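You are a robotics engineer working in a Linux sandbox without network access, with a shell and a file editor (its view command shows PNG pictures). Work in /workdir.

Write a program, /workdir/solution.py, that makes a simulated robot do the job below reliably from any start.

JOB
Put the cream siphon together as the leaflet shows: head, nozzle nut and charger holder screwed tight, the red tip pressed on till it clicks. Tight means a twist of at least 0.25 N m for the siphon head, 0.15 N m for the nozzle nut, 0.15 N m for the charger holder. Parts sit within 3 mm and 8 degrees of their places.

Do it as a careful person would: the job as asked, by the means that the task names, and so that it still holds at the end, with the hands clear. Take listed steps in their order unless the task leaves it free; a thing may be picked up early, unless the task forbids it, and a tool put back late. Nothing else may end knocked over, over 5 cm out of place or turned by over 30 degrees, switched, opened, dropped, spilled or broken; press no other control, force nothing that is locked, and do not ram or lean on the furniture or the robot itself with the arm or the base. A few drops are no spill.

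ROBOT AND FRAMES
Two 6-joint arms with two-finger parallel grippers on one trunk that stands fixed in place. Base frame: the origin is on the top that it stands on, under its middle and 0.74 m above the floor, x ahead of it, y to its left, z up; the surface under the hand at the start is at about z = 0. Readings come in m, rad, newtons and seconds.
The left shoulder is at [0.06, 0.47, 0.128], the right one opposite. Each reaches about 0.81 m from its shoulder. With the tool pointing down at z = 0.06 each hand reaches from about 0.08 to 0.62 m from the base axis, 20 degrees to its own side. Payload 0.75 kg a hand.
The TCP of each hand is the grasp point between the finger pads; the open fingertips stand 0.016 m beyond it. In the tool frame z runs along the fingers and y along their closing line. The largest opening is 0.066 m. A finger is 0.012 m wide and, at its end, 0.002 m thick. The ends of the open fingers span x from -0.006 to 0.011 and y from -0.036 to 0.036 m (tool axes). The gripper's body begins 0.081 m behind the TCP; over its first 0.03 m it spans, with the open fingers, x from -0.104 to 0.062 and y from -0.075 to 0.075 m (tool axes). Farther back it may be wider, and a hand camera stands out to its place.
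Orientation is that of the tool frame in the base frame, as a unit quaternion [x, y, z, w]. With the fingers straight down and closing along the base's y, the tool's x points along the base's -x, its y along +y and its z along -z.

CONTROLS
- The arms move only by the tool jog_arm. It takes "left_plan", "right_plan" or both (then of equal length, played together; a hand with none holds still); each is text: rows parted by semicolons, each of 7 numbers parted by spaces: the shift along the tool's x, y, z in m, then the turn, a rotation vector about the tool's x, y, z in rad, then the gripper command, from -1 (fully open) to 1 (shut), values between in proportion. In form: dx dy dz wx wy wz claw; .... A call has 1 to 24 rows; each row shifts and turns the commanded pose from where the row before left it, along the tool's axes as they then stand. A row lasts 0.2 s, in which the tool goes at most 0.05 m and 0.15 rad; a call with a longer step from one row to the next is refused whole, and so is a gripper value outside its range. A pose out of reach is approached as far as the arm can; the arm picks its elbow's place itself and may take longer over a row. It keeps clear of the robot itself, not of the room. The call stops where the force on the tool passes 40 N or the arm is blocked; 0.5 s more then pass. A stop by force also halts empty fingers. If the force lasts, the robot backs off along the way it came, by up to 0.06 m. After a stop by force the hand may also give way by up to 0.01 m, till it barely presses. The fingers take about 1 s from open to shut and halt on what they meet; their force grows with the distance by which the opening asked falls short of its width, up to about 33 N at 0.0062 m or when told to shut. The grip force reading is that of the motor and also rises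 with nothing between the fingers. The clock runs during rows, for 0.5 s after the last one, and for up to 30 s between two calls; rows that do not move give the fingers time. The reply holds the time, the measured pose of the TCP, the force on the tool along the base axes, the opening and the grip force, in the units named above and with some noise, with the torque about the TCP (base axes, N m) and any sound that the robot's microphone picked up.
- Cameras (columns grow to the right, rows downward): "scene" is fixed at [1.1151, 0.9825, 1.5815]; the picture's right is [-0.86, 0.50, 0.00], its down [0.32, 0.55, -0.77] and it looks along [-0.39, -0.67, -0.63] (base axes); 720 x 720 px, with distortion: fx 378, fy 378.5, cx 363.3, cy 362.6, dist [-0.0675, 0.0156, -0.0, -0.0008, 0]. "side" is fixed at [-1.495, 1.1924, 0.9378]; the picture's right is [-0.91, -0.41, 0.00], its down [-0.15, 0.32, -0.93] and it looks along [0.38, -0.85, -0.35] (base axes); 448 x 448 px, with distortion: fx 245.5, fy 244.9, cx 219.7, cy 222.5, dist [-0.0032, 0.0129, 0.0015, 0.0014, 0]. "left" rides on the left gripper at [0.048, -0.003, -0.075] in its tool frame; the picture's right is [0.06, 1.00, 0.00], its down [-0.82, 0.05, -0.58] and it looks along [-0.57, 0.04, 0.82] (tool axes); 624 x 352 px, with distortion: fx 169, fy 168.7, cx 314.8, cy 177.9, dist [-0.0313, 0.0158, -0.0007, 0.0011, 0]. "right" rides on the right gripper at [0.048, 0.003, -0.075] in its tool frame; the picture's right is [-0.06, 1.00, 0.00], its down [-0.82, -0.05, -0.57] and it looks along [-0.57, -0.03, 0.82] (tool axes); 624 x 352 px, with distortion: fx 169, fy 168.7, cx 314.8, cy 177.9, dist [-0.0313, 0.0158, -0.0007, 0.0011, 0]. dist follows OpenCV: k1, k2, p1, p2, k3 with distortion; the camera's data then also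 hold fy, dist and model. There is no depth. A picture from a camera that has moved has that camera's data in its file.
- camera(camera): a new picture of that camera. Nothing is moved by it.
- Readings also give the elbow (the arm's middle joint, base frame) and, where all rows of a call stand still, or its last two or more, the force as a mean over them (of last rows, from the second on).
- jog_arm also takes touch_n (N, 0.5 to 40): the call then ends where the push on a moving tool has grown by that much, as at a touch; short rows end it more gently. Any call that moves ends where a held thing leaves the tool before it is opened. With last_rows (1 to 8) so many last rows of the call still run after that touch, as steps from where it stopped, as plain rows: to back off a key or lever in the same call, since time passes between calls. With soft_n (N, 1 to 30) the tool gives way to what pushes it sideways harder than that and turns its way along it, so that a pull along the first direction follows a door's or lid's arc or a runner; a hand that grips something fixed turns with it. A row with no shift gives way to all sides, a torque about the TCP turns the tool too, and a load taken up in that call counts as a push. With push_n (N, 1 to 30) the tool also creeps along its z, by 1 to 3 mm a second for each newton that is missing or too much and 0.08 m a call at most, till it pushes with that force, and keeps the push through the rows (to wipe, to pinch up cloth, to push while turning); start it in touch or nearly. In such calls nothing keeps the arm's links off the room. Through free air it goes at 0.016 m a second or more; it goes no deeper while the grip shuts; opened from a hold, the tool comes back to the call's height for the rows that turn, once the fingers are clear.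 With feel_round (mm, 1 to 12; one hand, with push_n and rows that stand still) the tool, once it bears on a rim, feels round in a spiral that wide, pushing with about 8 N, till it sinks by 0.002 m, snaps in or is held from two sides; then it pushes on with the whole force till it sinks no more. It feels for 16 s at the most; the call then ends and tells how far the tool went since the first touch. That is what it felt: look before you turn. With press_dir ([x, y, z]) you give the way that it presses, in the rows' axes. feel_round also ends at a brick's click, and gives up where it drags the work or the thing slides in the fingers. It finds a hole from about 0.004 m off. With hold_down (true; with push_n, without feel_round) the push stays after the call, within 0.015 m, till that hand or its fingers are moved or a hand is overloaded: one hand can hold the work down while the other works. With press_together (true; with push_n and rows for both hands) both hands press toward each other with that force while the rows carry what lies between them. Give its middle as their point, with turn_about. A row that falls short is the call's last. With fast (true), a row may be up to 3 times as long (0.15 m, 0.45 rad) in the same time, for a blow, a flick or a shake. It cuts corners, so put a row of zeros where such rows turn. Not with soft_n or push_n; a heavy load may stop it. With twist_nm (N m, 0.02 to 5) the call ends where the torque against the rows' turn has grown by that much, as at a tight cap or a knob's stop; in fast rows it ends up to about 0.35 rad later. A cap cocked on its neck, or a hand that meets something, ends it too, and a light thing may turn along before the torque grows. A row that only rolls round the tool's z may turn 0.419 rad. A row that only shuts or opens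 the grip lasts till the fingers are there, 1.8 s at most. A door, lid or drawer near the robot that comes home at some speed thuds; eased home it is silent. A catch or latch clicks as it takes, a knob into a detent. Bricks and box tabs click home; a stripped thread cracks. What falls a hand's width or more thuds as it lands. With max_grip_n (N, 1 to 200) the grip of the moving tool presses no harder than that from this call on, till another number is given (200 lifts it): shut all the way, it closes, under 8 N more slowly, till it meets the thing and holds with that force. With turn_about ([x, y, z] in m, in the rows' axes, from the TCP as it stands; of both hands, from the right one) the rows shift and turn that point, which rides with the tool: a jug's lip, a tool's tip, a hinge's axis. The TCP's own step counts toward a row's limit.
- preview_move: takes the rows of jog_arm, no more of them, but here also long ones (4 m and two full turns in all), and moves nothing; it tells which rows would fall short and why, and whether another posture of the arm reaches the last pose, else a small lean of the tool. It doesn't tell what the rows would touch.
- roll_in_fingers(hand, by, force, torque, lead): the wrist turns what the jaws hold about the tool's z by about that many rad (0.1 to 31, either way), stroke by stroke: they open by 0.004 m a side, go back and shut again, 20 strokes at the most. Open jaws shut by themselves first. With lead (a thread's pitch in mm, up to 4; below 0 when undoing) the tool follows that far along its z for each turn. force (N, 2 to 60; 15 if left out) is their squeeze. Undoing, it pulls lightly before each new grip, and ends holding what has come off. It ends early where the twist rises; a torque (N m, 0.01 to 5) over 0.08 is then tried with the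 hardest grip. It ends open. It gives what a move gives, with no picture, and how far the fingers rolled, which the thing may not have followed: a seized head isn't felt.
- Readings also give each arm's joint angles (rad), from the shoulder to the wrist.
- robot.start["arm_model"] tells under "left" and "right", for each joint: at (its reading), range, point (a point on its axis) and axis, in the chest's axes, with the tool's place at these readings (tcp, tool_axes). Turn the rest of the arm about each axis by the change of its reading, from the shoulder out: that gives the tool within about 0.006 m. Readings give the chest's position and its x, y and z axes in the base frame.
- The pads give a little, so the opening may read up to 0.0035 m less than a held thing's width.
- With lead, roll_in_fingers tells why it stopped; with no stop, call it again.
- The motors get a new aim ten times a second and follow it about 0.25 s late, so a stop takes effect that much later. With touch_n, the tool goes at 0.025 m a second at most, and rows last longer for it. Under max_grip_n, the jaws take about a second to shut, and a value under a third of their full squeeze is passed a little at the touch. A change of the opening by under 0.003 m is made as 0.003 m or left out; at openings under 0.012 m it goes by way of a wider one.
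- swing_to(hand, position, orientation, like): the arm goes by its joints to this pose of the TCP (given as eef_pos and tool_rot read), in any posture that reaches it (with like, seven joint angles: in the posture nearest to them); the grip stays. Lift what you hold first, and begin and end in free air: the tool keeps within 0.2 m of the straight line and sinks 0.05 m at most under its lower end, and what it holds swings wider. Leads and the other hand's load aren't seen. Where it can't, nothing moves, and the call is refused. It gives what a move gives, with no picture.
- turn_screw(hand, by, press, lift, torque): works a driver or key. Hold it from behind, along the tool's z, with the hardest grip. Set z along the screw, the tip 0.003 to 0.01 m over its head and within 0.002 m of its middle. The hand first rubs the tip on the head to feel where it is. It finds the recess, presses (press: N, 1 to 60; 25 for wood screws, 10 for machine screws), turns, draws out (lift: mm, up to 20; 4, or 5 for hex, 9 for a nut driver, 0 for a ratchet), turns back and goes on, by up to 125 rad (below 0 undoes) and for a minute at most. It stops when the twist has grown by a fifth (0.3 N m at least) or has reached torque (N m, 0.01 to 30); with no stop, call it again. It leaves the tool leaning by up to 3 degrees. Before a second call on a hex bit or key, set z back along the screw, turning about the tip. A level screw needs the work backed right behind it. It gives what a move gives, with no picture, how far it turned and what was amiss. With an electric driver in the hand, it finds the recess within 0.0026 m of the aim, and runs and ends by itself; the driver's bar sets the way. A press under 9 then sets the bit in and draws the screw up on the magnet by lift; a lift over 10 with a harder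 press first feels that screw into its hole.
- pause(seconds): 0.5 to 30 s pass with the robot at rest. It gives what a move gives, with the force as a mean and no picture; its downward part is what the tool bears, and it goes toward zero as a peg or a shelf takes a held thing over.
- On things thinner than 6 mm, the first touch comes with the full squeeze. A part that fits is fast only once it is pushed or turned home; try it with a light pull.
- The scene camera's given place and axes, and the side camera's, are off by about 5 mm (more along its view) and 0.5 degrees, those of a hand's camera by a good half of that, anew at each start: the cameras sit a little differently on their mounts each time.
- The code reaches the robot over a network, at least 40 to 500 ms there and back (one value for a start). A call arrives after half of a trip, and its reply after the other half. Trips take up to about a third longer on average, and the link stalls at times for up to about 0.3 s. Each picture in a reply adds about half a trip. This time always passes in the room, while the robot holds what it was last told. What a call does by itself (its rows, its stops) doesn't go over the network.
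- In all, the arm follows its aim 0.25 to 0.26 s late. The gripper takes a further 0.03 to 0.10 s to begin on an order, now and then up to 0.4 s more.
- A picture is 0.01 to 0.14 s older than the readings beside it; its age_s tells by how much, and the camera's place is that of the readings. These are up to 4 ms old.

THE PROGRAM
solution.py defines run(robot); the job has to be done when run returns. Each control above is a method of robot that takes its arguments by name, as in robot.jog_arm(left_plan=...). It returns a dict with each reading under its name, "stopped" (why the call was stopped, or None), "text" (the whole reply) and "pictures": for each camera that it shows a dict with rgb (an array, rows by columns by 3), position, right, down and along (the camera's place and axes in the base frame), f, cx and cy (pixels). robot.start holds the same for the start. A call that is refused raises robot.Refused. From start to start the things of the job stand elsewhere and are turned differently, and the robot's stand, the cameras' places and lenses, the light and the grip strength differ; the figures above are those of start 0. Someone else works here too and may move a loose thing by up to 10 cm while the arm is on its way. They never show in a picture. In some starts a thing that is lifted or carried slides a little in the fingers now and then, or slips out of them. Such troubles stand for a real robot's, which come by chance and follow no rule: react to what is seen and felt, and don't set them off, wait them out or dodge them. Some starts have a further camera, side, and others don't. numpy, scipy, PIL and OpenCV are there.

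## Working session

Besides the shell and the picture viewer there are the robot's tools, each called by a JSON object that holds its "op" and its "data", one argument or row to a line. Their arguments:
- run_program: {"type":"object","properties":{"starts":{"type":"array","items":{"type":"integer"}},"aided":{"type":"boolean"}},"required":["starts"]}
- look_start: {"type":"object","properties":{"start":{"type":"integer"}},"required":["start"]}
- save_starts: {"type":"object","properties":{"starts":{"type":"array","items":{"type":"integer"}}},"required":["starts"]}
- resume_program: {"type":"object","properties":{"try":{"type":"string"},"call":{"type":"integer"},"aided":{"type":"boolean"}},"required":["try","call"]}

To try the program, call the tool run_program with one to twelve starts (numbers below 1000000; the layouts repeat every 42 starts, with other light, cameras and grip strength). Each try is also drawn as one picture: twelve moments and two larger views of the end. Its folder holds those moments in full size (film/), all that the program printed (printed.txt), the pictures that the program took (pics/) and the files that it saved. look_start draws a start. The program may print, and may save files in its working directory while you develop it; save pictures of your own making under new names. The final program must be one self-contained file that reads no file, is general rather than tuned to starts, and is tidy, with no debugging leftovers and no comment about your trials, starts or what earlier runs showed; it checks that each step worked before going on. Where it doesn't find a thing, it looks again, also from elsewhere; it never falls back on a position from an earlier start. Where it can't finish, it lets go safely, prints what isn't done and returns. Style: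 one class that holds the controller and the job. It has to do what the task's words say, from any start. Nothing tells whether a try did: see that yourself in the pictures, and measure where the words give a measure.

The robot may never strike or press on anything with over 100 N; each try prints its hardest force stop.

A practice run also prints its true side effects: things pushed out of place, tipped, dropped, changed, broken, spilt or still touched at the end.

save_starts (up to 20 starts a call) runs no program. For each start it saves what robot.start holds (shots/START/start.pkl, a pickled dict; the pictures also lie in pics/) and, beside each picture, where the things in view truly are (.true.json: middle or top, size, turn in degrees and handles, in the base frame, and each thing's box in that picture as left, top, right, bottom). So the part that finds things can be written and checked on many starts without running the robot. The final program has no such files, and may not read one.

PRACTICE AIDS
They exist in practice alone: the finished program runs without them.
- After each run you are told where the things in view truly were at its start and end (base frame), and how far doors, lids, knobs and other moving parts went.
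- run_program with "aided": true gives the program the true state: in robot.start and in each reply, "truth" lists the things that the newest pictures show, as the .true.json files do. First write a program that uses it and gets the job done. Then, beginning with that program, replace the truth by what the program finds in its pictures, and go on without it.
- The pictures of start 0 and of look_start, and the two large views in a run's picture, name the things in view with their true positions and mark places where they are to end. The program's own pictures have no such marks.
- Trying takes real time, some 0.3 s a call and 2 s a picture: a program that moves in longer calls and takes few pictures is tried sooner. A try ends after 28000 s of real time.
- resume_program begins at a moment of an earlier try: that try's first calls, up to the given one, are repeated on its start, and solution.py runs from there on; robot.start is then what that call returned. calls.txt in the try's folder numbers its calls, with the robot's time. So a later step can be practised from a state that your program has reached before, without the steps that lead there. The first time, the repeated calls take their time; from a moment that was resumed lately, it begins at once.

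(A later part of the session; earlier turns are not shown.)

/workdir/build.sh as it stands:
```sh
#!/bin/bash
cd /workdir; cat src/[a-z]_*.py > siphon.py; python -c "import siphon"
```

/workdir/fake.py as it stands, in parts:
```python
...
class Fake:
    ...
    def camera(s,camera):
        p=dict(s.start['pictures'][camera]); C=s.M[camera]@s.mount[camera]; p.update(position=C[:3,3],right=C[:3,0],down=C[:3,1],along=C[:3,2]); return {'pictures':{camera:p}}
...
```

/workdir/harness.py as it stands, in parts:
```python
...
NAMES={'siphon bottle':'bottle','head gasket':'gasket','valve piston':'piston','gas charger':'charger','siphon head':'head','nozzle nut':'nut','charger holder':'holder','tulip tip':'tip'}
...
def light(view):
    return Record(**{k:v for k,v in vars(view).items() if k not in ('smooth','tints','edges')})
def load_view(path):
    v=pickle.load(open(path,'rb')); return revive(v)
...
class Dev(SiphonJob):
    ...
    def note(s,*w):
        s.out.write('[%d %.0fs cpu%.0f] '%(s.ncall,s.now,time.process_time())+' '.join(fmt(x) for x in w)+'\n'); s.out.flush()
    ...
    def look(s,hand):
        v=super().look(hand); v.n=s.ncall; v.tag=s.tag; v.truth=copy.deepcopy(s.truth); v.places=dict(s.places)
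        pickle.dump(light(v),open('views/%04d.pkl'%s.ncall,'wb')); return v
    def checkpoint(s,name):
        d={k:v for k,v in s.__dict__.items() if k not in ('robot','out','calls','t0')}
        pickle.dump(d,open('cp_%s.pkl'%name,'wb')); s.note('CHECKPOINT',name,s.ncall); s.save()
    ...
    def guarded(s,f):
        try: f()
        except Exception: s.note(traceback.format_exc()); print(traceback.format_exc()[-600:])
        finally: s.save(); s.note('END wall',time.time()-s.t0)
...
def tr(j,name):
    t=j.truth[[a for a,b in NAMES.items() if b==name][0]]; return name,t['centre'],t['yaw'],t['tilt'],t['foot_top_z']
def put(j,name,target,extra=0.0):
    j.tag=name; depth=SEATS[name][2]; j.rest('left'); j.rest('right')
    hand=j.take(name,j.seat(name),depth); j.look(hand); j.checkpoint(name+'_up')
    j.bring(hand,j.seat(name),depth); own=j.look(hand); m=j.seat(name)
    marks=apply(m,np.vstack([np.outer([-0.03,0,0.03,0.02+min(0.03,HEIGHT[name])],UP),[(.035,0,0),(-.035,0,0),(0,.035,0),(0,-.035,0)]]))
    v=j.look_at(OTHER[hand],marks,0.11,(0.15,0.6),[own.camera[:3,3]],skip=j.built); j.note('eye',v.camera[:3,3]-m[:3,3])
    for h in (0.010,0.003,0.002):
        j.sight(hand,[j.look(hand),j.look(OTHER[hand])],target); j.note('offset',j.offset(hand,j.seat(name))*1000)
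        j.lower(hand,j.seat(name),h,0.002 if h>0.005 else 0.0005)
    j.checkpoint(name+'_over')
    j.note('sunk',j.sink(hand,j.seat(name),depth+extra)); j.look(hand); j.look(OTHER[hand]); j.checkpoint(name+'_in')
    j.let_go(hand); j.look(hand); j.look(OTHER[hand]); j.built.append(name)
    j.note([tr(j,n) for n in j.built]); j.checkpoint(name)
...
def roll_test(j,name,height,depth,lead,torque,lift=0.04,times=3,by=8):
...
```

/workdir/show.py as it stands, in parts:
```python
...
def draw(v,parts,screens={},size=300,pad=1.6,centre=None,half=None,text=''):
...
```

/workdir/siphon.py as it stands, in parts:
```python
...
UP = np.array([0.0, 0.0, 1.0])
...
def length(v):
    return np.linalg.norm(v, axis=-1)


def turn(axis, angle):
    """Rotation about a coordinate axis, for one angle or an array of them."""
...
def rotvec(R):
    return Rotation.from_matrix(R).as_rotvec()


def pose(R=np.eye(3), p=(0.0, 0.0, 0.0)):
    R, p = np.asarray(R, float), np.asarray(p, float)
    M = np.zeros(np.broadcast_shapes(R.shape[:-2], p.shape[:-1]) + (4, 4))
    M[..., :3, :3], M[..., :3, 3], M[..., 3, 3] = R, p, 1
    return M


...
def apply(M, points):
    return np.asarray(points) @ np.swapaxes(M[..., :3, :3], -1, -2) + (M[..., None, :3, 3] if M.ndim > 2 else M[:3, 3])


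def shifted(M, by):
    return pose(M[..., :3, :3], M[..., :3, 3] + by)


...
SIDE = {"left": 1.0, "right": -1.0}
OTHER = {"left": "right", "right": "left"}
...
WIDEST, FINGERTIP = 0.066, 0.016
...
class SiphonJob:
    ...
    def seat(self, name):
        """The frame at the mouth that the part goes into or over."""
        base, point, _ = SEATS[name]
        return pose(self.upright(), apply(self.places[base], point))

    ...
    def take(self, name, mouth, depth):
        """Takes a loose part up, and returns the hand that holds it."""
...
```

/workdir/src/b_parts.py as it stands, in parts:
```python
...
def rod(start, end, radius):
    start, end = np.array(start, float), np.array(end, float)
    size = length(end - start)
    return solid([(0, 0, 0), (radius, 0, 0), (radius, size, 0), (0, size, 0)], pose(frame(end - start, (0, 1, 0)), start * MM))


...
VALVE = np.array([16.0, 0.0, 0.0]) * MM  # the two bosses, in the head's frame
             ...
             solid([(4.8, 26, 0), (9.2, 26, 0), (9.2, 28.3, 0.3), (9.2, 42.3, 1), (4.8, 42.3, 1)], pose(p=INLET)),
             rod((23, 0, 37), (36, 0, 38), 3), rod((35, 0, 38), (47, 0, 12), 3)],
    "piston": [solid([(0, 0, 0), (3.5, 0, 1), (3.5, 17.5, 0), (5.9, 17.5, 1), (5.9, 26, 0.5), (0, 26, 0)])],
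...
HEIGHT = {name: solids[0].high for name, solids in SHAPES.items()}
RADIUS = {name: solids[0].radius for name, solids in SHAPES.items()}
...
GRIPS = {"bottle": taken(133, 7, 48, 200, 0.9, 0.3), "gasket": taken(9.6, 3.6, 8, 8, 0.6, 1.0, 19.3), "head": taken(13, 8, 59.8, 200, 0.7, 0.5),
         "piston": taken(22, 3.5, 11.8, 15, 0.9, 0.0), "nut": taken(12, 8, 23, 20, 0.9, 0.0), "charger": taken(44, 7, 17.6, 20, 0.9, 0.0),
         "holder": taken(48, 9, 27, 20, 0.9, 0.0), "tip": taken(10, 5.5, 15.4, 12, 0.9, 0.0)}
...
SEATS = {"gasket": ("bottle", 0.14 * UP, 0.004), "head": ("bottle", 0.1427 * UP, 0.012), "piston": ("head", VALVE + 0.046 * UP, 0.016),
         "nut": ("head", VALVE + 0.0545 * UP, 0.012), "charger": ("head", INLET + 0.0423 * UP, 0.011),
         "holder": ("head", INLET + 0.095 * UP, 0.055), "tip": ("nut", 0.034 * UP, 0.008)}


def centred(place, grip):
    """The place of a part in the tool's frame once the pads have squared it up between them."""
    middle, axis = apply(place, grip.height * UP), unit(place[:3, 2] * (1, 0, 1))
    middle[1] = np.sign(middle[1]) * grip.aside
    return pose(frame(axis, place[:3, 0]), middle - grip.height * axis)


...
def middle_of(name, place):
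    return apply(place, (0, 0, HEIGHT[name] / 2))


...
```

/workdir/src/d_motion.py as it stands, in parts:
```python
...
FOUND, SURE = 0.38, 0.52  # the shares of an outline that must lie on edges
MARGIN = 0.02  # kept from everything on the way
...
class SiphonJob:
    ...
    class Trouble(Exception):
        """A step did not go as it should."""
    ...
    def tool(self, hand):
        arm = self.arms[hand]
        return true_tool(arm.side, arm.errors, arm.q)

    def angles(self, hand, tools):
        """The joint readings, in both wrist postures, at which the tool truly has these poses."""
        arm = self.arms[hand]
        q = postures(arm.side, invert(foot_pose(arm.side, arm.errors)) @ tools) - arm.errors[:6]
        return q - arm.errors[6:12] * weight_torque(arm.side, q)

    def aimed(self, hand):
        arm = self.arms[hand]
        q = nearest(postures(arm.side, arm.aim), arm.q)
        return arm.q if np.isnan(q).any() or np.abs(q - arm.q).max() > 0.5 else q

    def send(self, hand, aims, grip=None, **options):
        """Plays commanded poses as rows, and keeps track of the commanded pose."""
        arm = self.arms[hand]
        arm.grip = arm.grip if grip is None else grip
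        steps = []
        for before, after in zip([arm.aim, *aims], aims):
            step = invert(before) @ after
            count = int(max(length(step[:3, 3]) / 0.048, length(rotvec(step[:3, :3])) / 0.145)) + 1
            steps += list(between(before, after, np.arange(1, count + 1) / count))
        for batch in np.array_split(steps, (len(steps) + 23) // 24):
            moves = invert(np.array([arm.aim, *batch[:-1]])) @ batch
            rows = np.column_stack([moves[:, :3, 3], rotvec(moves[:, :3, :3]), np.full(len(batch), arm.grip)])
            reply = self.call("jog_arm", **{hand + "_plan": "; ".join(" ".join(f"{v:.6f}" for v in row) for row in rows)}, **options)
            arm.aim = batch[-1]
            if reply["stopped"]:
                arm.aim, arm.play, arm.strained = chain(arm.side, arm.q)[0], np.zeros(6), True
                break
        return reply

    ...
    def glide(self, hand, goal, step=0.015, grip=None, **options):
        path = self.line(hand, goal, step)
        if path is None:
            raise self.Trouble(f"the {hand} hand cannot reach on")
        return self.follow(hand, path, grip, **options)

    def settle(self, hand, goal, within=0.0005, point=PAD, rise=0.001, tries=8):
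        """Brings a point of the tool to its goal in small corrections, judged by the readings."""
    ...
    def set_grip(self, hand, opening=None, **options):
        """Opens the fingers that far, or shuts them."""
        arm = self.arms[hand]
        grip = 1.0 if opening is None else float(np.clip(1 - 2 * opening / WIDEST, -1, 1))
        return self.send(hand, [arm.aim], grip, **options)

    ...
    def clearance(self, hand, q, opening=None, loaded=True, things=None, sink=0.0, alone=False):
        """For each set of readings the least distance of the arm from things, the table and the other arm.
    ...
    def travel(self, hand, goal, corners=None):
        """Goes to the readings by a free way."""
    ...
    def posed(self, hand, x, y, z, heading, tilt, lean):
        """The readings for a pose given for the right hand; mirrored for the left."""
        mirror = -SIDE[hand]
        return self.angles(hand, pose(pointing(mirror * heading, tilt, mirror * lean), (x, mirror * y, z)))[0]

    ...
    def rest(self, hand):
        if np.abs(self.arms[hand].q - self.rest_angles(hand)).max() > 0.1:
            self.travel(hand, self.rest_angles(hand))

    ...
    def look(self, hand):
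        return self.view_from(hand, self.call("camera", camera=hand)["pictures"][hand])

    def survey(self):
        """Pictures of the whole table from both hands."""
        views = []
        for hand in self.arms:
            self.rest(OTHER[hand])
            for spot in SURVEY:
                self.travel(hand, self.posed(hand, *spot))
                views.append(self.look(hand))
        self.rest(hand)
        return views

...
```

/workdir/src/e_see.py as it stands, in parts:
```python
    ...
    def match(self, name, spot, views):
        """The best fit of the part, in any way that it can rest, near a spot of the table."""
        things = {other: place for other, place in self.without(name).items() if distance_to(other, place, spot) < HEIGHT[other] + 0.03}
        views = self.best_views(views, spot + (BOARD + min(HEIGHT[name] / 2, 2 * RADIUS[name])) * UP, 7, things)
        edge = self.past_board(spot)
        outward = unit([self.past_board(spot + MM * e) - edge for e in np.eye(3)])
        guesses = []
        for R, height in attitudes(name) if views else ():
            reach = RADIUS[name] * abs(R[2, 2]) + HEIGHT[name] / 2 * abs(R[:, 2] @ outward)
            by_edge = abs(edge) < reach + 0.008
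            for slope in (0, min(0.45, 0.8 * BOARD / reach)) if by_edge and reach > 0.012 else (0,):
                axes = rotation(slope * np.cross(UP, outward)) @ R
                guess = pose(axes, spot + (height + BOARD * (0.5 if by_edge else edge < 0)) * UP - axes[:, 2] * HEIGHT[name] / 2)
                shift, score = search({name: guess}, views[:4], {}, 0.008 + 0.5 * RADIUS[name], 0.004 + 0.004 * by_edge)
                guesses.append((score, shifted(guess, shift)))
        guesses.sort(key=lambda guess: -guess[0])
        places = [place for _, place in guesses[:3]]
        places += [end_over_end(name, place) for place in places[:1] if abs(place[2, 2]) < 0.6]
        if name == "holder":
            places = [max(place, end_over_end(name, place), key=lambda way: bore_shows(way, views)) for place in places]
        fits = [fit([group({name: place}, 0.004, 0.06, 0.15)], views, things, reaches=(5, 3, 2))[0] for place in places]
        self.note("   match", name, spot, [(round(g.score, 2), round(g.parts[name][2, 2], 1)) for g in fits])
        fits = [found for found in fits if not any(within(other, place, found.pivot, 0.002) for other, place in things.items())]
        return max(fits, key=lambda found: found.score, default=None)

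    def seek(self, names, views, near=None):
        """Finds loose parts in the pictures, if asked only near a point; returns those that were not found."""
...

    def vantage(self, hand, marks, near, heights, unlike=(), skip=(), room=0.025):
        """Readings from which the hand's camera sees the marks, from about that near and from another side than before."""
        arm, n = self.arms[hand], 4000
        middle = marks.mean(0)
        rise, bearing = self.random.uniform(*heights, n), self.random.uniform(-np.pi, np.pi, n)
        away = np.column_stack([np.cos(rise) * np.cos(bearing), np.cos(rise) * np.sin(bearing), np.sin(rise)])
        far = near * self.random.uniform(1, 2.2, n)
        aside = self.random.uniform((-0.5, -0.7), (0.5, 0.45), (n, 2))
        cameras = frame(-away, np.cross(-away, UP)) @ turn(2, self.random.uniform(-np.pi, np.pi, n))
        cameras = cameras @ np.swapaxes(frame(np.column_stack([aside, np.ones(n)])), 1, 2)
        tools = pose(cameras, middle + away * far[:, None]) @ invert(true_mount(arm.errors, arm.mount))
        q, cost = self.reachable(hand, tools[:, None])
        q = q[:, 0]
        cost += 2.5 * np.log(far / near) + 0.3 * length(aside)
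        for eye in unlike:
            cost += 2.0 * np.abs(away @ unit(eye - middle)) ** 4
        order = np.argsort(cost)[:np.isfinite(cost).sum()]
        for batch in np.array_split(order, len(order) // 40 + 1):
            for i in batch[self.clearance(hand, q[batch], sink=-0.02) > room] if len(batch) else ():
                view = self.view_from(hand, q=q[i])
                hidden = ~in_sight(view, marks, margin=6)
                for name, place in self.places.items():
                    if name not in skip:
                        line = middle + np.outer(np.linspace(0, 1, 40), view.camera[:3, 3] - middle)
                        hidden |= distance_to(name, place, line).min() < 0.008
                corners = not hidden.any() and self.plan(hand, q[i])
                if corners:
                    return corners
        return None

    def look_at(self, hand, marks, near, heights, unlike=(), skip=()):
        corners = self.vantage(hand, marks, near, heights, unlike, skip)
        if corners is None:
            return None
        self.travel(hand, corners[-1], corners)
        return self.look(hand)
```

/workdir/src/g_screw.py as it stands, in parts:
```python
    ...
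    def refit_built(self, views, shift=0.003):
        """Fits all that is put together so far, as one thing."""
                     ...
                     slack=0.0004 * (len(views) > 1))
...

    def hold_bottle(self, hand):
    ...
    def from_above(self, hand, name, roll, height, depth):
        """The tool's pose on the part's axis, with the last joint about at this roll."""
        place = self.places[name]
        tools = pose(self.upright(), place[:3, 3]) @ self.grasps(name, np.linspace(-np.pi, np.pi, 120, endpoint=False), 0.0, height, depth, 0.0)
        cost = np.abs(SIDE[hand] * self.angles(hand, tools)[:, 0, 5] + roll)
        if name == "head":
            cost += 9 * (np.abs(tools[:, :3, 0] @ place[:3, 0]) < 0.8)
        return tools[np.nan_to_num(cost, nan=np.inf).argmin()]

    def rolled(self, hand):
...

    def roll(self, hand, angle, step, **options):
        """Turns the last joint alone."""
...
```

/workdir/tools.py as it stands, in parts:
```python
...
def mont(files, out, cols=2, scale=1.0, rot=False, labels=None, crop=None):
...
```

View /workdir/v/b.png

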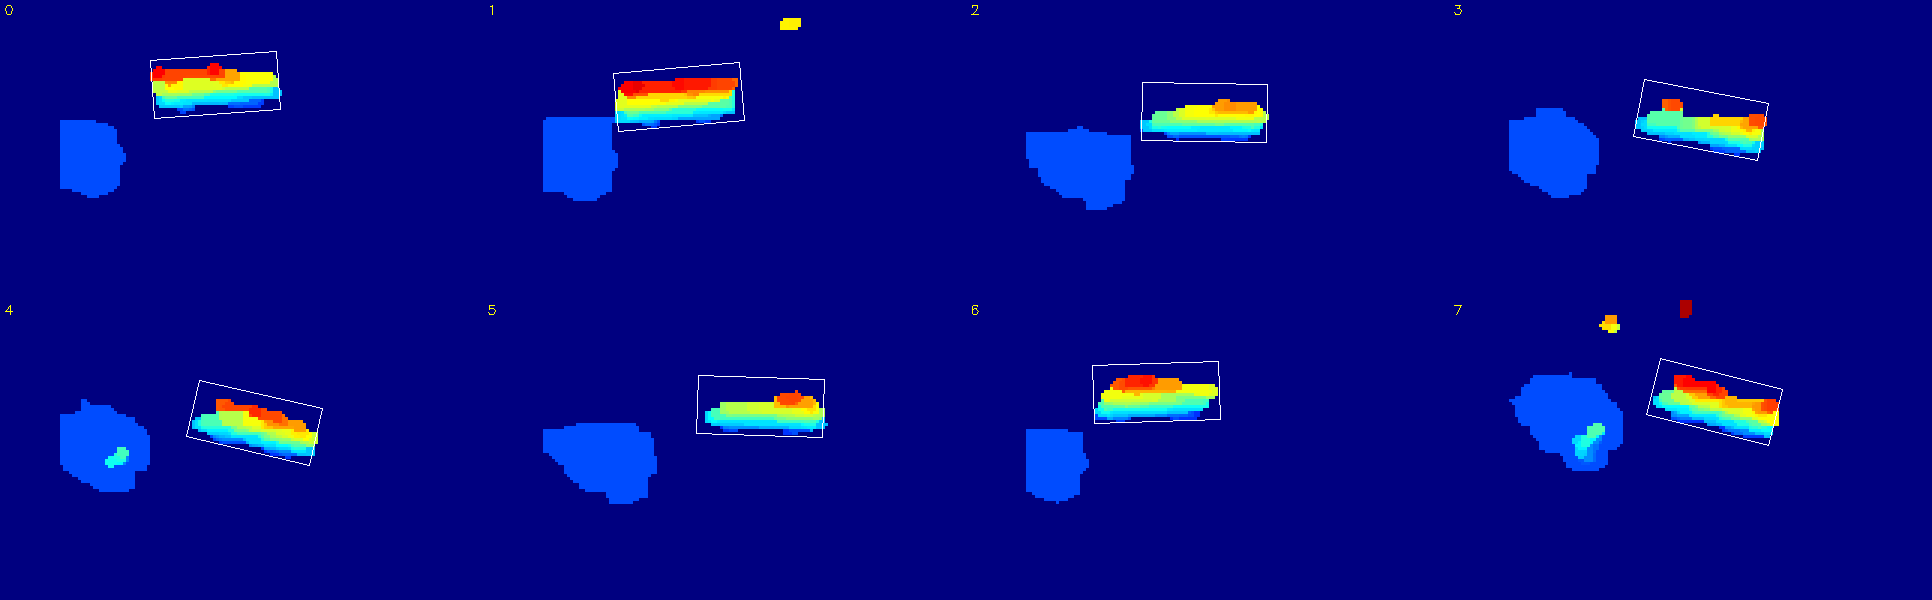

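```bash
cd /workdir; python - <<'E'
s=open('src/e_see.py').read()
s=s.replace('''        aside = self.random.uniform((-0.5, -0.7), (0.5, 0.45), (n, 2))''','''        aside = self.random.uniform((-0.5, -0.55), (0.5, 0.45), (n, 2))''')
s=s.replace('''def vantage(self, hand, marks, near, heights, unlike=(), skip=(), room=0.025):''','''def vantage(self, hand, marks, near, heights, unlike=(), skip=(), facing=(0, 0, 0), room=0.025):''')
s=s.replace('''        cost += 2.5 * np.log(far / near) + 0.3 * length(aside)
''','''        cost += 2.5 * np.log(far / near) + 0.3 * length(aside) - 3 * (away @ facing).clip(max=0.7)
''')
s=s.replace('''    def look_at(self, hand, marks, near, heights, unlike=(), skip=()):
        corners = self.vantage(hand, marks, near, heights, unlike, skip)''','''    def look_at(self, hand, marks, near, heights, unlike=(), skip=(), facing=(0, 0, 0)):
        corners = self.vantage(hand, marks, near, heights, unlike, skip, facing)''')
s+='''    def look_round(self, name, count, near, views=()):
        """More pictures of the place where a part should be, each from another side."""
        place, views = self.places[name], list(views)
        marks = apply(place, [(0, 0, 0), (0, 0, HEIGHT[name])] + [(RADIUS[name] * np.cos(a), RADIUS[name] * np.sin(a), HEIGHT[name] / 2) for a in range(6)])
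        hands = sorted(self.arms, key=lambda hand: -SIDE[hand] * place[1, 3])
        for _ in range(count):
            facing = -place[:3, 2] * (name == "holder" and not views)
            for hand in hands:
                view = self.look_at(hand, marks, near, (0.55, 1.2), [view.camera[:3, 3] for view in views], [name], facing)
                if view:
                    views.append(view)
                    break
        return views

    def locate(self, name):
        """Finds the exact place of a loose part; seeks it round about, then on the whole table, if it is no longer there."""
        for _ in range(3):
            if name in self.places:
                spot = middle_of(name, self.places[name]) * (1, 1, 0)
                views = self.look_round(name, 2, 0.1 + HEIGHT[name] / 2)
                found = self.match(name, spot, views)
                if found and found.score > SURE - 0.05:
                    self.places.update(found.parts)
                    return
                if not self.seek([name], self.look_round(name, 3, 0.22, views[1:]), spot):
                    continue
                del self.places[name]
            self.seek([name], self.survey())
        raise self.Trouble(f"the {name} is nowhere to be seen")

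'''
open('src/e_see.py','w').write(s)
s=open('src/d_motion.py').read()
s=s.replace('''                self.travel(hand, self.posed(hand, *spot))
                views.append(self.look(hand))
''','''                if not self.places or self.clearance(hand, self.posed(hand, *spot))[0] > MARGIN:
                    self.travel(hand, self.posed(hand, *spot))
                    views.append(self.look(hand))
''')
open('src/d_motion.py','w').write(s)
s=open('src/b_parts.py').read()
s=s.replace('"nut": ("head", VALVE + 0.0545 * UP, 0.012)','"nut": ("head", VALVE + 0.056 * UP, 0.014)').replace('"tip": ("nut", 0.034 * UP, 0.008)','"tip": ("nut", 0.033 * UP, 0.008)')
open('src/b_parts.py','w').write(s)
s=open('harness.py').read()
s=s.replace("""j.rest('left'); j.rest('right')
    hand=j.take(name,j.seat(name),depth); j.look(hand); j.checkpoint(name+'_up')""","""j.rest('left'); j.rest('right'); j.locate(name); j.checkpoint(name+'_seen')
    hand=j.take(name,j.seat(name),depth); j.look(hand); j.checkpoint(name+'_up'); assert j.arms[hand].opening>0.003""")
a=s.index("    marks=apply(m,"); b=s.index("    v=j.look_at(OTHER")
s=s[:a]+"    marks=np.vstack([apply(m,np.outer([-0.015,0],UP)),(j.tool(hand)@j.arms[hand].load.place)[:3,3]-0.002*UP])\n"+s[b:]
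open('harness.py','w').write(s)
E
./build.sh
cat > solution.py <<'E'
import sys; sys.path.insert(0,'/workdir')
from harness import *
def run(robot):
    j=Dev(robot,'/workdir/runs/016_start0/cp_piston.pkl'); j.woods=pickle.load(open('/workdir/cal/cp_f0.pkl','rb'))['woods']
    def job():
        put(j,'nut',['head','piston'],0.006)
        roll_test(j,'nut',0.014,0.004,1.5,0.2)
    j.guarded(job)
E
```

```text
(no output)
```

{"op": "resume_program", "data": {
  "try": "016_start0",
  "call": 398,
  "aided": true
}}

```text
start 0: the program ran to its end; ended at 1126 s after 96 calls; force stops 0; side effects: cream bottle is still touched; cream nut is still touched; picture: runs/018_start0/film.png
truly, at the start (base frame, m): siphon bottle middle [0.345, 0.006, 0.08], turned 127.0 degrees; head gasket middle [0.459, 0.153, 0.016], turned -120.0 degrees; valve piston middle [0.177, 0.066, 0.013], turned 128.0 degrees; gas charger middle [0.367, -0.209, 0.042], turned -59.0 degrees; siphon head middle [0.236, 0.008, 0.033], turned -165.0 degrees; nozzle nut middle [0.22, -0.08, 0.022], turned -169.0 degrees; charger holder middle [0.347, -0.087, 0.024], turned -78.0 degrees; tulip tip middle [0.17, -0.073, 0.019], turned -107.0 degrees; siphon parts board middle [0.302, -0.035, 0.014], turned -106.0 degrees; siphon leaflet middle [0.597, -0.032, 0.133], turned -100.0 degrees
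truly, at the end (base frame, m): siphon bottle middle [0.312, 0.138, 0.08], turned 125.0 degrees; gas charger middle [0.367, -0.209, 0.042], turned -59.0 degrees; siphon head middle [0.323, 0.134, 0.161], turned 159.0 degrees; nozzle nut middle [0.328, 0.132, 0.192], turned -9.0 degrees; charger holder middle [0.348, -0.091, 0.023], turned -81.0 degrees; siphon parts board middle [0.302, -0.035, 0.014], turned -106.0 degrees; siphon leaflet middle [0.597, -0.032, 0.133], turned -100.0 degrees; green staff t-shirt middle [0.458, 0.451, 0.04], its own corners (two of the hem, then the upper outer ends) [[0.504, 0.334, 0.002], [0.343, 0.486, 0.002], [0.345, 0.468, 0.019], [0.51, 0.444, 0.001]], the middle of its top edge [0.395, 0.518, 0.011], 14% lying open
truly, parts that move: grounds drawer slides from 0 (shut) to 75 (open) mm: 0 at the start, 0 to 0 on the way, 0 at the end
```

```bash
cd /workdir; cat runs/018_start0/log.txt | grep -v settle | cut -c1-400 | head -100
```

```text
[408 772s cpu1]    match nut [ 0.2182 -0.0816  0.    ] [(np.float64(0.05), np.float64(0.0)), (np.float64(0.06), np.float64(-0.1)), (np.float64(0.05), np.float64(-0.0)), (np.float64(0.04), np.float64(0.1))]
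[415 791s cpu1]    match nut [ 0.21   -0.1792  0.    ] [(np.float64(0.61), np.float64(0.0)), (np.float64(0.38), np.float64(-0.0)), (np.float64(0.43), np.float64(1.0)), (np.float64(0.4), np.float64(0.0))]
[415 791s cpu1] found nut 0.6066 [ 0.2082 -0.1806  0.0225] [-0.4415 -0.8972  0.014 ]
[420 803s cpu1]    match nut [ 0.2082 -0.1806  0.    ] [(np.float64(0.66), np.float64(0.0)), (np.float64(0.41), np.float64(-0.0)), (np.float64(0.39), np.float64(1.0)), (np.float64(0.32), np.float64(0.2))]
[420 803s cpu1] CHECKPOINT nut_seen 420
[420 803s cpu1] grasp nut right cost 2.469 tilt 1.55 [ 1.19  0.03  2.08 -0.12  1.03 -2.92]
[423 811s cpu2] refit nut 0.6549 [ 0.3007 -0.3417 -0.6607]
[426 814s cpu2] refit nut 0.6813 [-0.3765 -0.4443 -0.658 ]
[428 819s cpu2] width 0.0213
[430 821s cpu2] CHECKPOINT nut_up 430
[430 821s cpu2] bring 1.233 [ 1.01  0.46  1.54 -0.75 -0.57  0.78]
[435 835s cpu2] eye [-0.0709  0.0932  0.0438]
[437 835s cpu2] sight 0.6592 [-0.5321 -2.5974 -0.0861] 0.5541 [-1.9386 -2.5519 -0.5259]
[437 835s cpu2] offset [ 1.4076  0.6876 23.7325]
[440 841s cpu2] lowered 10 True [ 0.0637  0.0857 10.0127]
[442 841s cpu2] sight 0.6902 [-0.0985 -0.327  -0.1601] 0.5621 [ 0.3509 -0.2154 -0.2768]
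[442 841s cpu2] offset [-0.7671 -0.0621  9.994 ]
[444 845s cpu2] lowered 3 True [ 0.1015 -0.396   2.3715]
[446 845s cpu2] sight 0.604 [-0.2108 -1.011  -0.8325] 0.5671 [0.085  0.2498 0.0778]
[446 845s cpu2] offset [ 0.4548 -1.8476  1.2752]
[452 854s cpu2] lowered 2 True [-0.2971 -0.2787  1.6967]
[452 854s cpu2] CHECKPOINT nut_over 452
[453 855s cpu2]    sink [ 0.4415  0.0248 -0.5868] 0 [0.3, 1.3, 2.9]
[454 856s cpu2]    sink [-0.2324 -0.5226 -2.626 ] 0 [0.6, 1.3, 2.6]
[455 857s cpu2]    sink [-0.4735 -0.2367 -6.3719] 0 [-0.7, 0.1, 1.5]
[456 858s cpu2]    sink [-0.3591  0.1582 -9.952 ] 0 [-0.1, 1.0, 2.4]
[457 859s cpu2]    sink [  1.2834  -0.0418 -10.5273] 2.137 [0.3, 2.8, 1.7]
[458 860s cpu2]    sink [  1.3451  -0.0199 -10.4557] 5.244 [1.1, 1.1, 3.5]
[459 862s cpu2] sunk 0.01046
[461 862s cpu2] CHECKPOINT nut_in 461
[465 867s cpu2] [('bottle', [0.312, 0.138, 0.08], 125.0, 0, [0.01, 0.15]), ('gasket', [0.312, 0.139, 0.148], -5.0, 0, [0.142, 0.153]), ('head', [0.322, 0.135, 0.161], 159.0, 0, [0.138, 0.184]), ('piston', [0.327, 0.133, 0.181], -176.0, 0, [0.168, 0.194]), ('nut', [0.327, 0.133, 0.195], -20.0, 0, [0.178, 0.212])]
[465 867s cpu2] CHECKPOINT nut 465
[466 870s cpu2] hold 0.5865 2 [ 1.08  0.54  1.94 -0.22 -0.91  0.22]
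[470 876s cpu2] refit built 0.6037 [3.9295 3.9861 0.9117]
[473 880s cpu2] refit built 0.6277 [-0.4495 -0.5086  1.1425]
[476 885s cpu2] holds 0.0592
[479 890s cpu2] refit built 0.6755 [ 0.4333  0.282  -2.495 ]
[484 896s cpu2] refit built 0.6091 [-0.2603  0.284  -0.6378]
[488 900s cpu2] CHECKPOINT nut_around 488
[490 963s cpu2] time: 962.7
left_eef_pos: [0.3251, 0.127, 0.2063]
left_tool_rot: [0.913, -0.408, 0.02, -0.002]
left_ft_force: [2.2, -2.2, 3.0]
left_mean force: [2.34, -2.96, 2.67]
left_moment: [0.21, 0.08, 0.03]
left_grip_width: 0.0655
left_grip_force: 0.1
left_joint angles: [0.923, 0.232, 0.0, 1.34, -0.024, 1.536, -3.06]
left_elbow: [0.1359, 0.369, 0.4059]
right_eef_pos: [0.3254, 0.1261, 0.1178]
right_tool_rot: [-0.387, 0.592, 0.444, 0.551]
right_ft_force: [-0.6, -2.0, 3.3]
right_mean force: [-0.57, -1.8, 3.22]
right_moment: [-0.08, 0.09, -0.02]
right_grip_width: 0.0592
right_grip_force: 32.9
right_joint angles: [1.105, 0.682, 0.0, 1.641, -0.222, -0.764, 0.258]
right_elbow: [0.1659, -0.26, 0.3231]
chest po
[490 963s cpu2] 3.059 [324.1268 130.5139 208.076 ] ('nut', [0.326, 0.133, 0.194], 12.0, 0, [0.177, 0.211]) ('head', [0.321, 0.135, 0.161], 159.0, 0, [0.138, 0.184]) ('bottle', [0.312, 0.139, 0.08], 125.0, 0, [0.01, 0.15])
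[492 1036s cpu2] time: 1036.1
left_eef_pos: [0.3267, 0.1279, 0.2025]
left_tool_rot: [0.947, -0.319, 0.022, -0.003]
left_ft_force: [1.0, -1.3, 1.5]
left_mean force: [0.94, -0.86, 1.03]
left_moment: [0.12, 0.04, -0.02]
left_grip_width: 0.0655
left_grip_force: 0.2
left_joint angles: [0.923, 0.232, 0.0, 1.353, -0.031, 1.522, -2.869]
left_elbow: [0.137, 0.369, 0.4062]
right_eef_pos: [0.3253, 0.1262, 0.1178]
right_tool_rot: [-0.387, 0.591, 0.444, 0.551]
right_ft_force: [-0.2, -1.7, 2.7]
right_mean force: [-0.28, -1.91, 1.84]
right_moment: [0.09, 0.05, 0.02]
right_grip_width: 0.0592
right_grip_force: 32.3
right_joint angles: [1.105, 0.684, 0.0, 1.641, -0.222, -0.766, 0.258]
right_elbow: [0.166, -0.2591, 0.3231]
che
[492 1036s cpu2] 2.869 [325.4283 131.3169 204.5729] ('nut', [0.326, 0.133, 0.193], 5.0, 0, [0.176, 0.21]) ('head', [0.321, 0.135, 0.161], 159.0, 0, [0.138, 0.184]) ('bottle', [0.311, 0.139, 0.08], 125.0, 0, [0.01, 0.15])
[493 1126s cpu3] STOPPED roll_in_fingers the grip shut on nothing
[494 1126s cpu3] time: 1125.7
left_eef_pos: [0.3287, 0.1282, 0.2161]
left_tool_rot: [0.987, 0.161, 0.017, 0.008]
left_ft_force: [-1.4, 1.0, 2.2]
left_mean force: [-0.41, 0.79, 3.96]
left_moment: [-0.04, -0.23, 0.04]
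left_grip_width: 0.008
left_grip_force: 32.5
left_joint angles: [0.916, 0.239, 0.0, 1.299, -0.024, 1.574, -1.904]
left_elbow: [0.1379, 0.3678, 0.4051]
right_eef_pos: [0.3265, 0.1254, 0.1179]
right_tool_rot: [-0.384, 0.593, 0.446, 0.55]
right_ft_force: [-0.3, -3.5, 1.8]
right_mean force: [-0.41, -3.05, 2.1]
right_moment: [0.11, 0.08, -0.04]
right_grip_width: 0.0592
right_grip_force: 32.5
right_joint angles: [1.103, 0.684, 0.0, 1.641, -0.22, -0.768, 0.265]
```

```bash
cd /workdir; python - <<'E'
import pickle
C=pickle.load(open('runs/018_start0/calls.pkl','rb'))
for c in C:
    if c[1]=='roll_in_fingers':
        t=c[3]['text'].split('\n'); print([l[:200] for l in t if not l.startswith(('left_','right_','chest','tru'))][:6])
E
tail -1 runs/018_start0/log.txt; cat > t21.py <<'E'
"""t21.py run n1 n2 ... : close views round the head"""
from show import *
import sys
ims=[]
for n in sys.argv[3:]:
    v=load_view('%s/views/%04d.pkl'%(sys.argv[1],int(n))); P={k:p for k,p in v.places.items() if p[2,3]>0.1 or k=='bottle'}; P.update(getattr(v,'held',{}))
    ims.append(draw(v,P,centre=apply(v.places['bottle'],[0,0,float(sys.argv[2])]),half=0.055,size=380,text='%d %s'%(v.n,v.hand)))
mont(ims,'v/a.png',cols=5,labels=['']*99)
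E
python t21.py runs/018_start0 0.18 436 437 445 446 460 461 464 465 470 479 488 490 492 494
```

```text
['time: 962.7', 'fingers rolled: 5.777', 'strokes: 4']
['time: 1036.1', 'fingers rolled: 6.475', 'strokes: 4']
['time: 1125.7', 'fingers rolled: 6.789', 'strokes: 4', 'stopped: the grip shut on nothing']
[494 1126s cpu3] END wall 862.7
```

View /workdir/v/a.png

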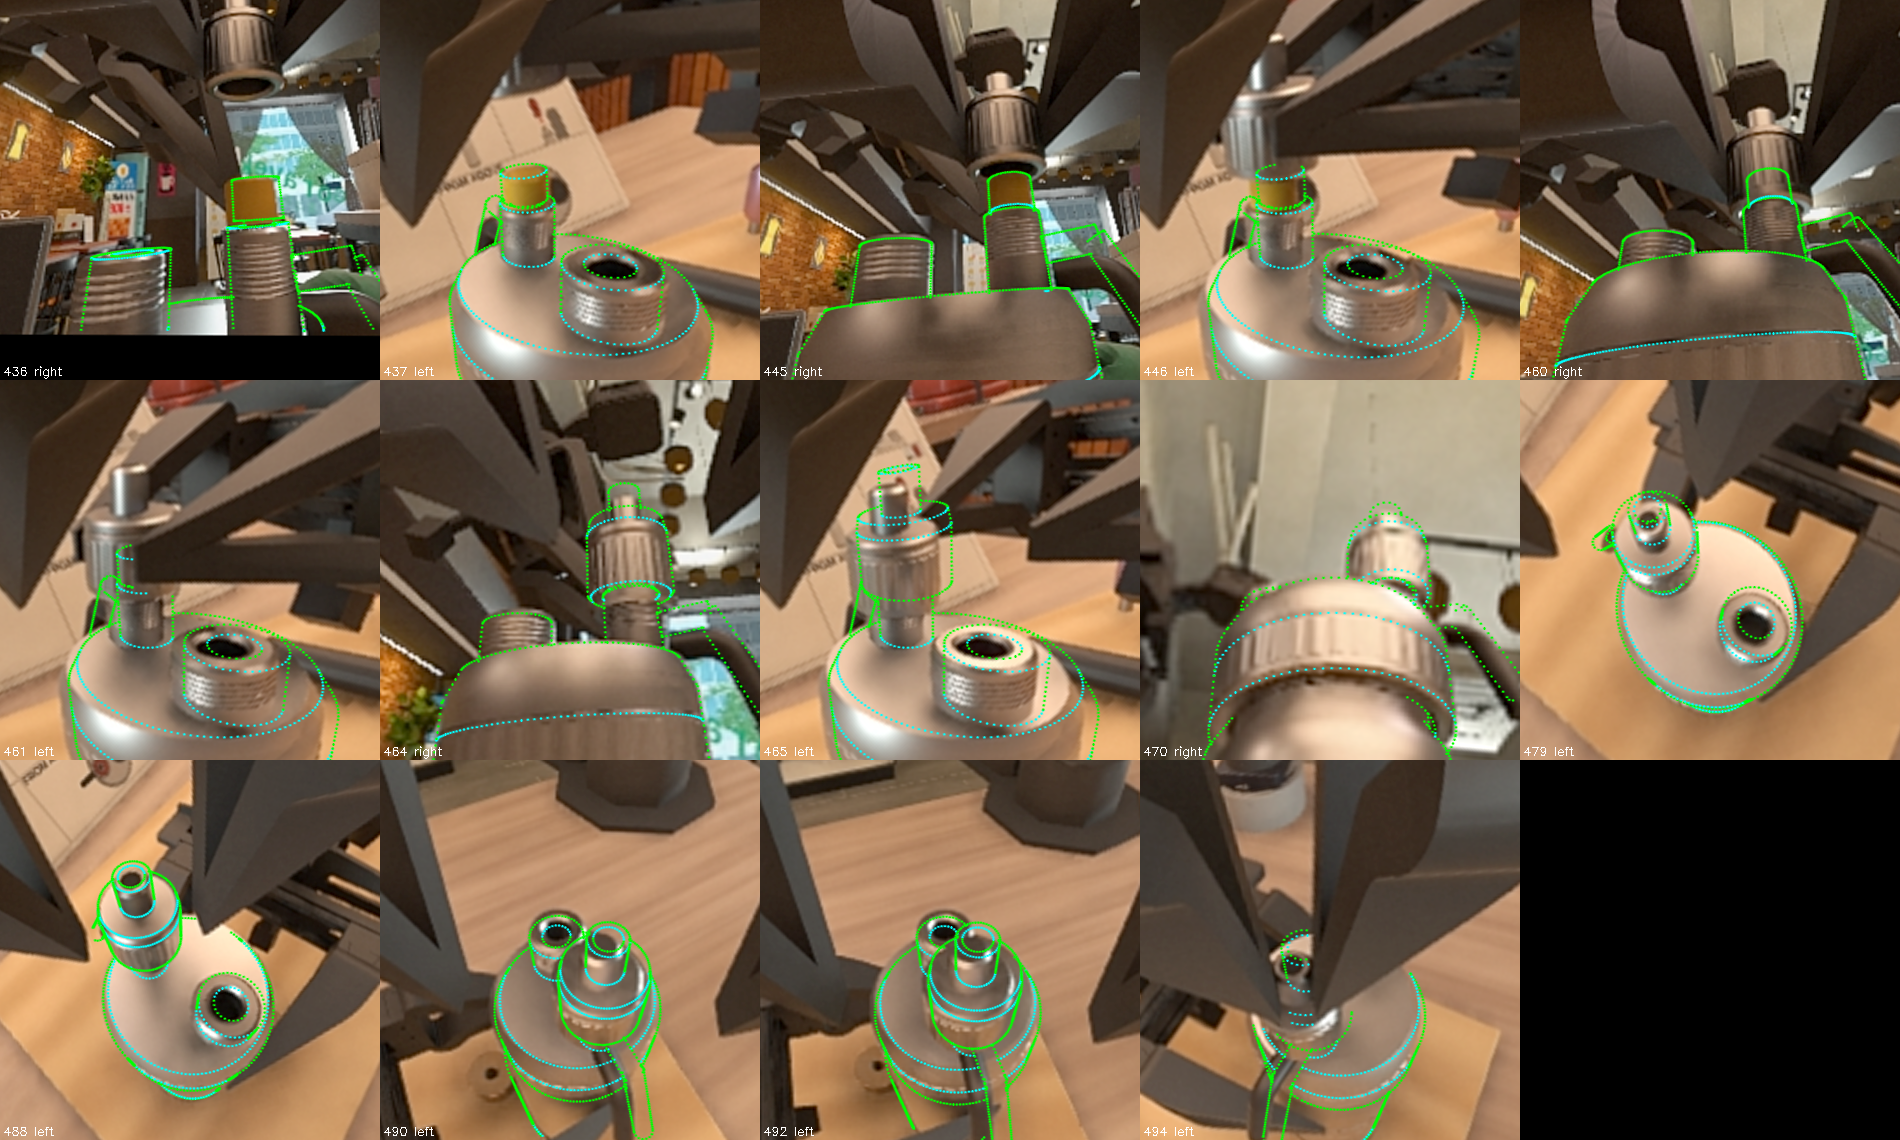

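```bash
cd /workdir; python - <<'E'
s=open('src/d_motion.py').read()
s=s.replace('''            count = int(max(length(step[:3, 3]) / 0.048, length(rotvec(step[:3, :3])) / 0.145)) + 1
''','''            only_rolls = length(step[:3, 3]) + length(step[2, :2]) < 1e-7
            count = int(max(length(step[:3, 3]) / 0.048, length(rotvec(step[:3, :3])) / (0.415 if only_rolls else 0.145))) + 1
''')
open('src/d_motion.py','w').write(s)
s=open('src/b_parts.py').read()
s=s.replace("rod((23, 0, 37), (36, 0, 38), 3), rod((35, 0, 38), (47, 0, 12), 3)","rod((23, 0, 34), (36, 0, 35), 3), rod((35, 0, 35), (47, 0, 11), 3)")
s=s.replace('''

def centred(place, grip):''','''# For each thread: where the pads meet the part and how far that is from the fingertips, how far the hand rises to turn back,
# the pitch (m), and the twist that counts as tight (N m).
THREADS = {"head": Record(height=0.015, depth=0.008, lift=0.04, pitch=0.002, tight=0.25),
           "nut": Record(height=0.014, depth=0.004, lift=0.0, pitch=0.001, tight=0.15),
           "holder": Record(height=0.06, depth=0.008, lift=0.0, pitch=0.0015, tight=0.15)}


def centred(place, grip):''')
open('src/b_parts.py','w').write(s)
s=open('src/g_screw.py').read()
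s+='''    def reach_round(self, hand, name, roll, height, depth, heights):
        """Lowers the open hand on the part's axis by these heights, looking anew before each."""
        for up in heights:
            self.refit_built([self.look(hand)])
            goal = shifted(self.from_above(hand, name, roll, height, depth), up * UP)
            self.glide(hand, goal, 0.007)
            self.settle(hand, goal, 0.002 if up else 0.0008, UP * (FINGERTIP - depth), 0.004 if up else 0.0015)

    def withdraw(self, hand, opening, back):
        self.set_grip(hand, opening, max_grip_n=200)
        goal = self.tool(hand) @ pose(p=(0, 0, -back))
        self.glide(hand, goal, 0.007)
        self.settle(hand, goal, 0.005, rise=0.006)
        self.arms[hand].strained = True

    def tighten(self, hand, twist):
        """Turns on in small steps till the twist stays that high; not if the wrist runs out of turn or the part runs free."""
        free = 0
        while self.rolled(hand) < 2.85 and free < 5:
            reply = self.roll(hand, 0.04, 0.02)
            felt = reply[hand + "_moment"][2]
            self.note("   tighten", self.rolled(hand), -SIDE[hand] * self.aimed(hand)[5] - self.rolled(hand), felt, reply[OTHER[hand] + "_moment"][2])
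            if felt > twist:
                return True
            free += felt < 0.35 * twist
        return False

    def screw(self, name):
        hand, thread = self.turner, THREADS[name]
        arm, opening = self.arms[hand], GRIPS[name].width + 0.012
        self.rest(hand)
        self.hold_bottle(OTHER[hand])
        self.set_grip(hand, opening, max_grip_n=200)
        self.travel(hand, self.angles(hand, shifted(self.from_above(hand, name, -2.6, thread.height, thread.depth), 0.04 * UP))[0])
        for stroke in range(10):
            self.reach_round(hand, name, self.rolled(hand), thread.height, thread.depth, (0.02, 0) if thread.lift or not stroke else (0,))
            self.set_grip(hand, max_grip_n=12)
            start = self.rolled(hand)
            self.glide(hand, shifted(self.tool(hand), -0.002 * UP))
            reply = self.roll(hand, 2.55 - start, 0.25, twist_nm=0.1)
            self.note("stroke", arm.opening, start, self.rolled(hand), reply[hand + "_moment"], reply[OTHER[hand] + "_moment"])
            tight = False
            if reply["stopped"]:
                self.set_grip(hand, max_grip_n=200)
                tight = self.tighten(hand, thread.tight + 0.2)
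            angle = self.rolled(hand) - start
            self.places[name] = self.places[name] @ pose(turn(2, -angle), -UP * thread.pitch * angle / (2 * np.pi))
            if tight:
                break
            if thread.lift:
                self.withdraw(hand, opening, thread.lift)
            else:
                self.set_grip(hand, opening, max_grip_n=200)
            back = self.angles(hand, self.from_above(hand, name, -2.6, thread.height, thread.depth))[0, 5]
            self.roll(hand, -SIDE[hand] * back - self.rolled(hand), 0.41)
        self.withdraw(hand, opening, 0.045)
        self.withdraw(OTHER[hand], WIDEST, 0.06)

'''
s=s.replace('''        cost = np.abs(SIDE[hand] * self.angles(hand, tools)[:, 0, 5] + roll)
''','''        rolls = -SIDE[hand] * self.angles(hand, tools)[:, 0, 5]
        cost = np.abs(rolls - roll) + 9 * (np.abs(rolls) > 2.85)
''')
open('src/g_screw.py','w').write(s)
s=open('harness.py').read()
s=s.replace("v.places=dict(s.places)","v.places=dict(s.places); v.held={a.load.name:s.tool(h)@a.load.place for h,a in s.arms.items() if a.load}")
s=s.replace("""        pickle.dump(light(v)""","""        if s.tag in NAMES.values() and getattr(s,'watch',0): s.note('   truth',tr(s,s.tag))
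        pickle.dump(light(v)""")
open('harness.py','w').write(s)
s=open('src/e_see.py').read()
s=s.replace("[(round(g.score, 2), round(g.parts[name][2, 2], 1)) for g in fits]","[(round(float(g.score), 2), round(float(g.parts[name][2, 2]), 1)) for g in fits]")
open('src/e_see.py','w').write(s)
E
./build.sh
cat > solution.py <<'E'
import sys; sys.path.insert(0,'/workdir')
from harness import *
def run(robot):
    j=Dev(robot,'/workdir/runs/018_start0/cp_nut.pkl')
    def job():
        j.places['nut']=j.places['head']@pose(p=VALVE+0.04*UP); j.watch=1
        j.rest('right'); j.screw('nut'); j.look('left'); j.watch=0; j.checkpoint('nut_tight')
        put(j,'charger',['head','nut'],0.004)
        put(j,'holder',['head','charger','nut'],0.008)
    j.guarded(job)
E
```

```text
(no output)
```

{"op": "resume_program", "data": {
  "try": "018_start0",
  "call": 465,
  "aided": true
}}

```text
start 0: the program ran to its end; ended at 1263 s after 230 calls; force stops 0; side effects: none; picture: runs/019_start0/film.png
truly, at the start (base frame, m): siphon bottle middle [0.345, 0.006, 0.08], turned 127.0 degrees; head gasket middle [0.459, 0.153, 0.016], turned -120.0 degrees; valve piston middle [0.177, 0.066, 0.013], turned 128.0 degrees; gas charger middle [0.367, -0.209, 0.042], turned -59.0 degrees; siphon head middle [0.236, 0.008, 0.033], turned -165.0 degrees; nozzle nut middle [0.22, -0.08, 0.022], turned -169.0 degrees; charger holder middle [0.347, -0.087, 0.024], turned -78.0 degrees; tulip tip middle [0.17, -0.073, 0.019], turned -107.0 degrees; siphon parts board middle [0.302, -0.035, 0.014], turned -106.0 degrees; siphon leaflet middle [0.597, -0.032, 0.133], turned -100.0 degrees
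truly, at the end (base frame, m): siphon bottle middle [0.312, 0.139, 0.08], turned 125.0 degrees; siphon head middle [0.321, 0.135, 0.161], turned 154.0 degrees; nozzle nut middle [0.326, 0.132, 0.192], turned -82.0 degrees; charger holder middle [0.297, 0.146, 0.213], turned -124.0 degrees; siphon parts board middle [0.303, -0.035, 0.014], turned -106.0 degrees; siphon leaflet middle [0.597, -0.032, 0.133], turned -100.0 degrees; green staff t-shirt middle [0.458, 0.451, 0.04], its own corners (two of the hem, then the upper outer ends) [[0.504, 0.334, 0.002], [0.343, 0.486, 0.002], [0.345, 0.468, 0.019], [0.51, 0.444, 0.001]], the middle of its top edge [0.395, 0.518, 0.011], 14% lying open
```

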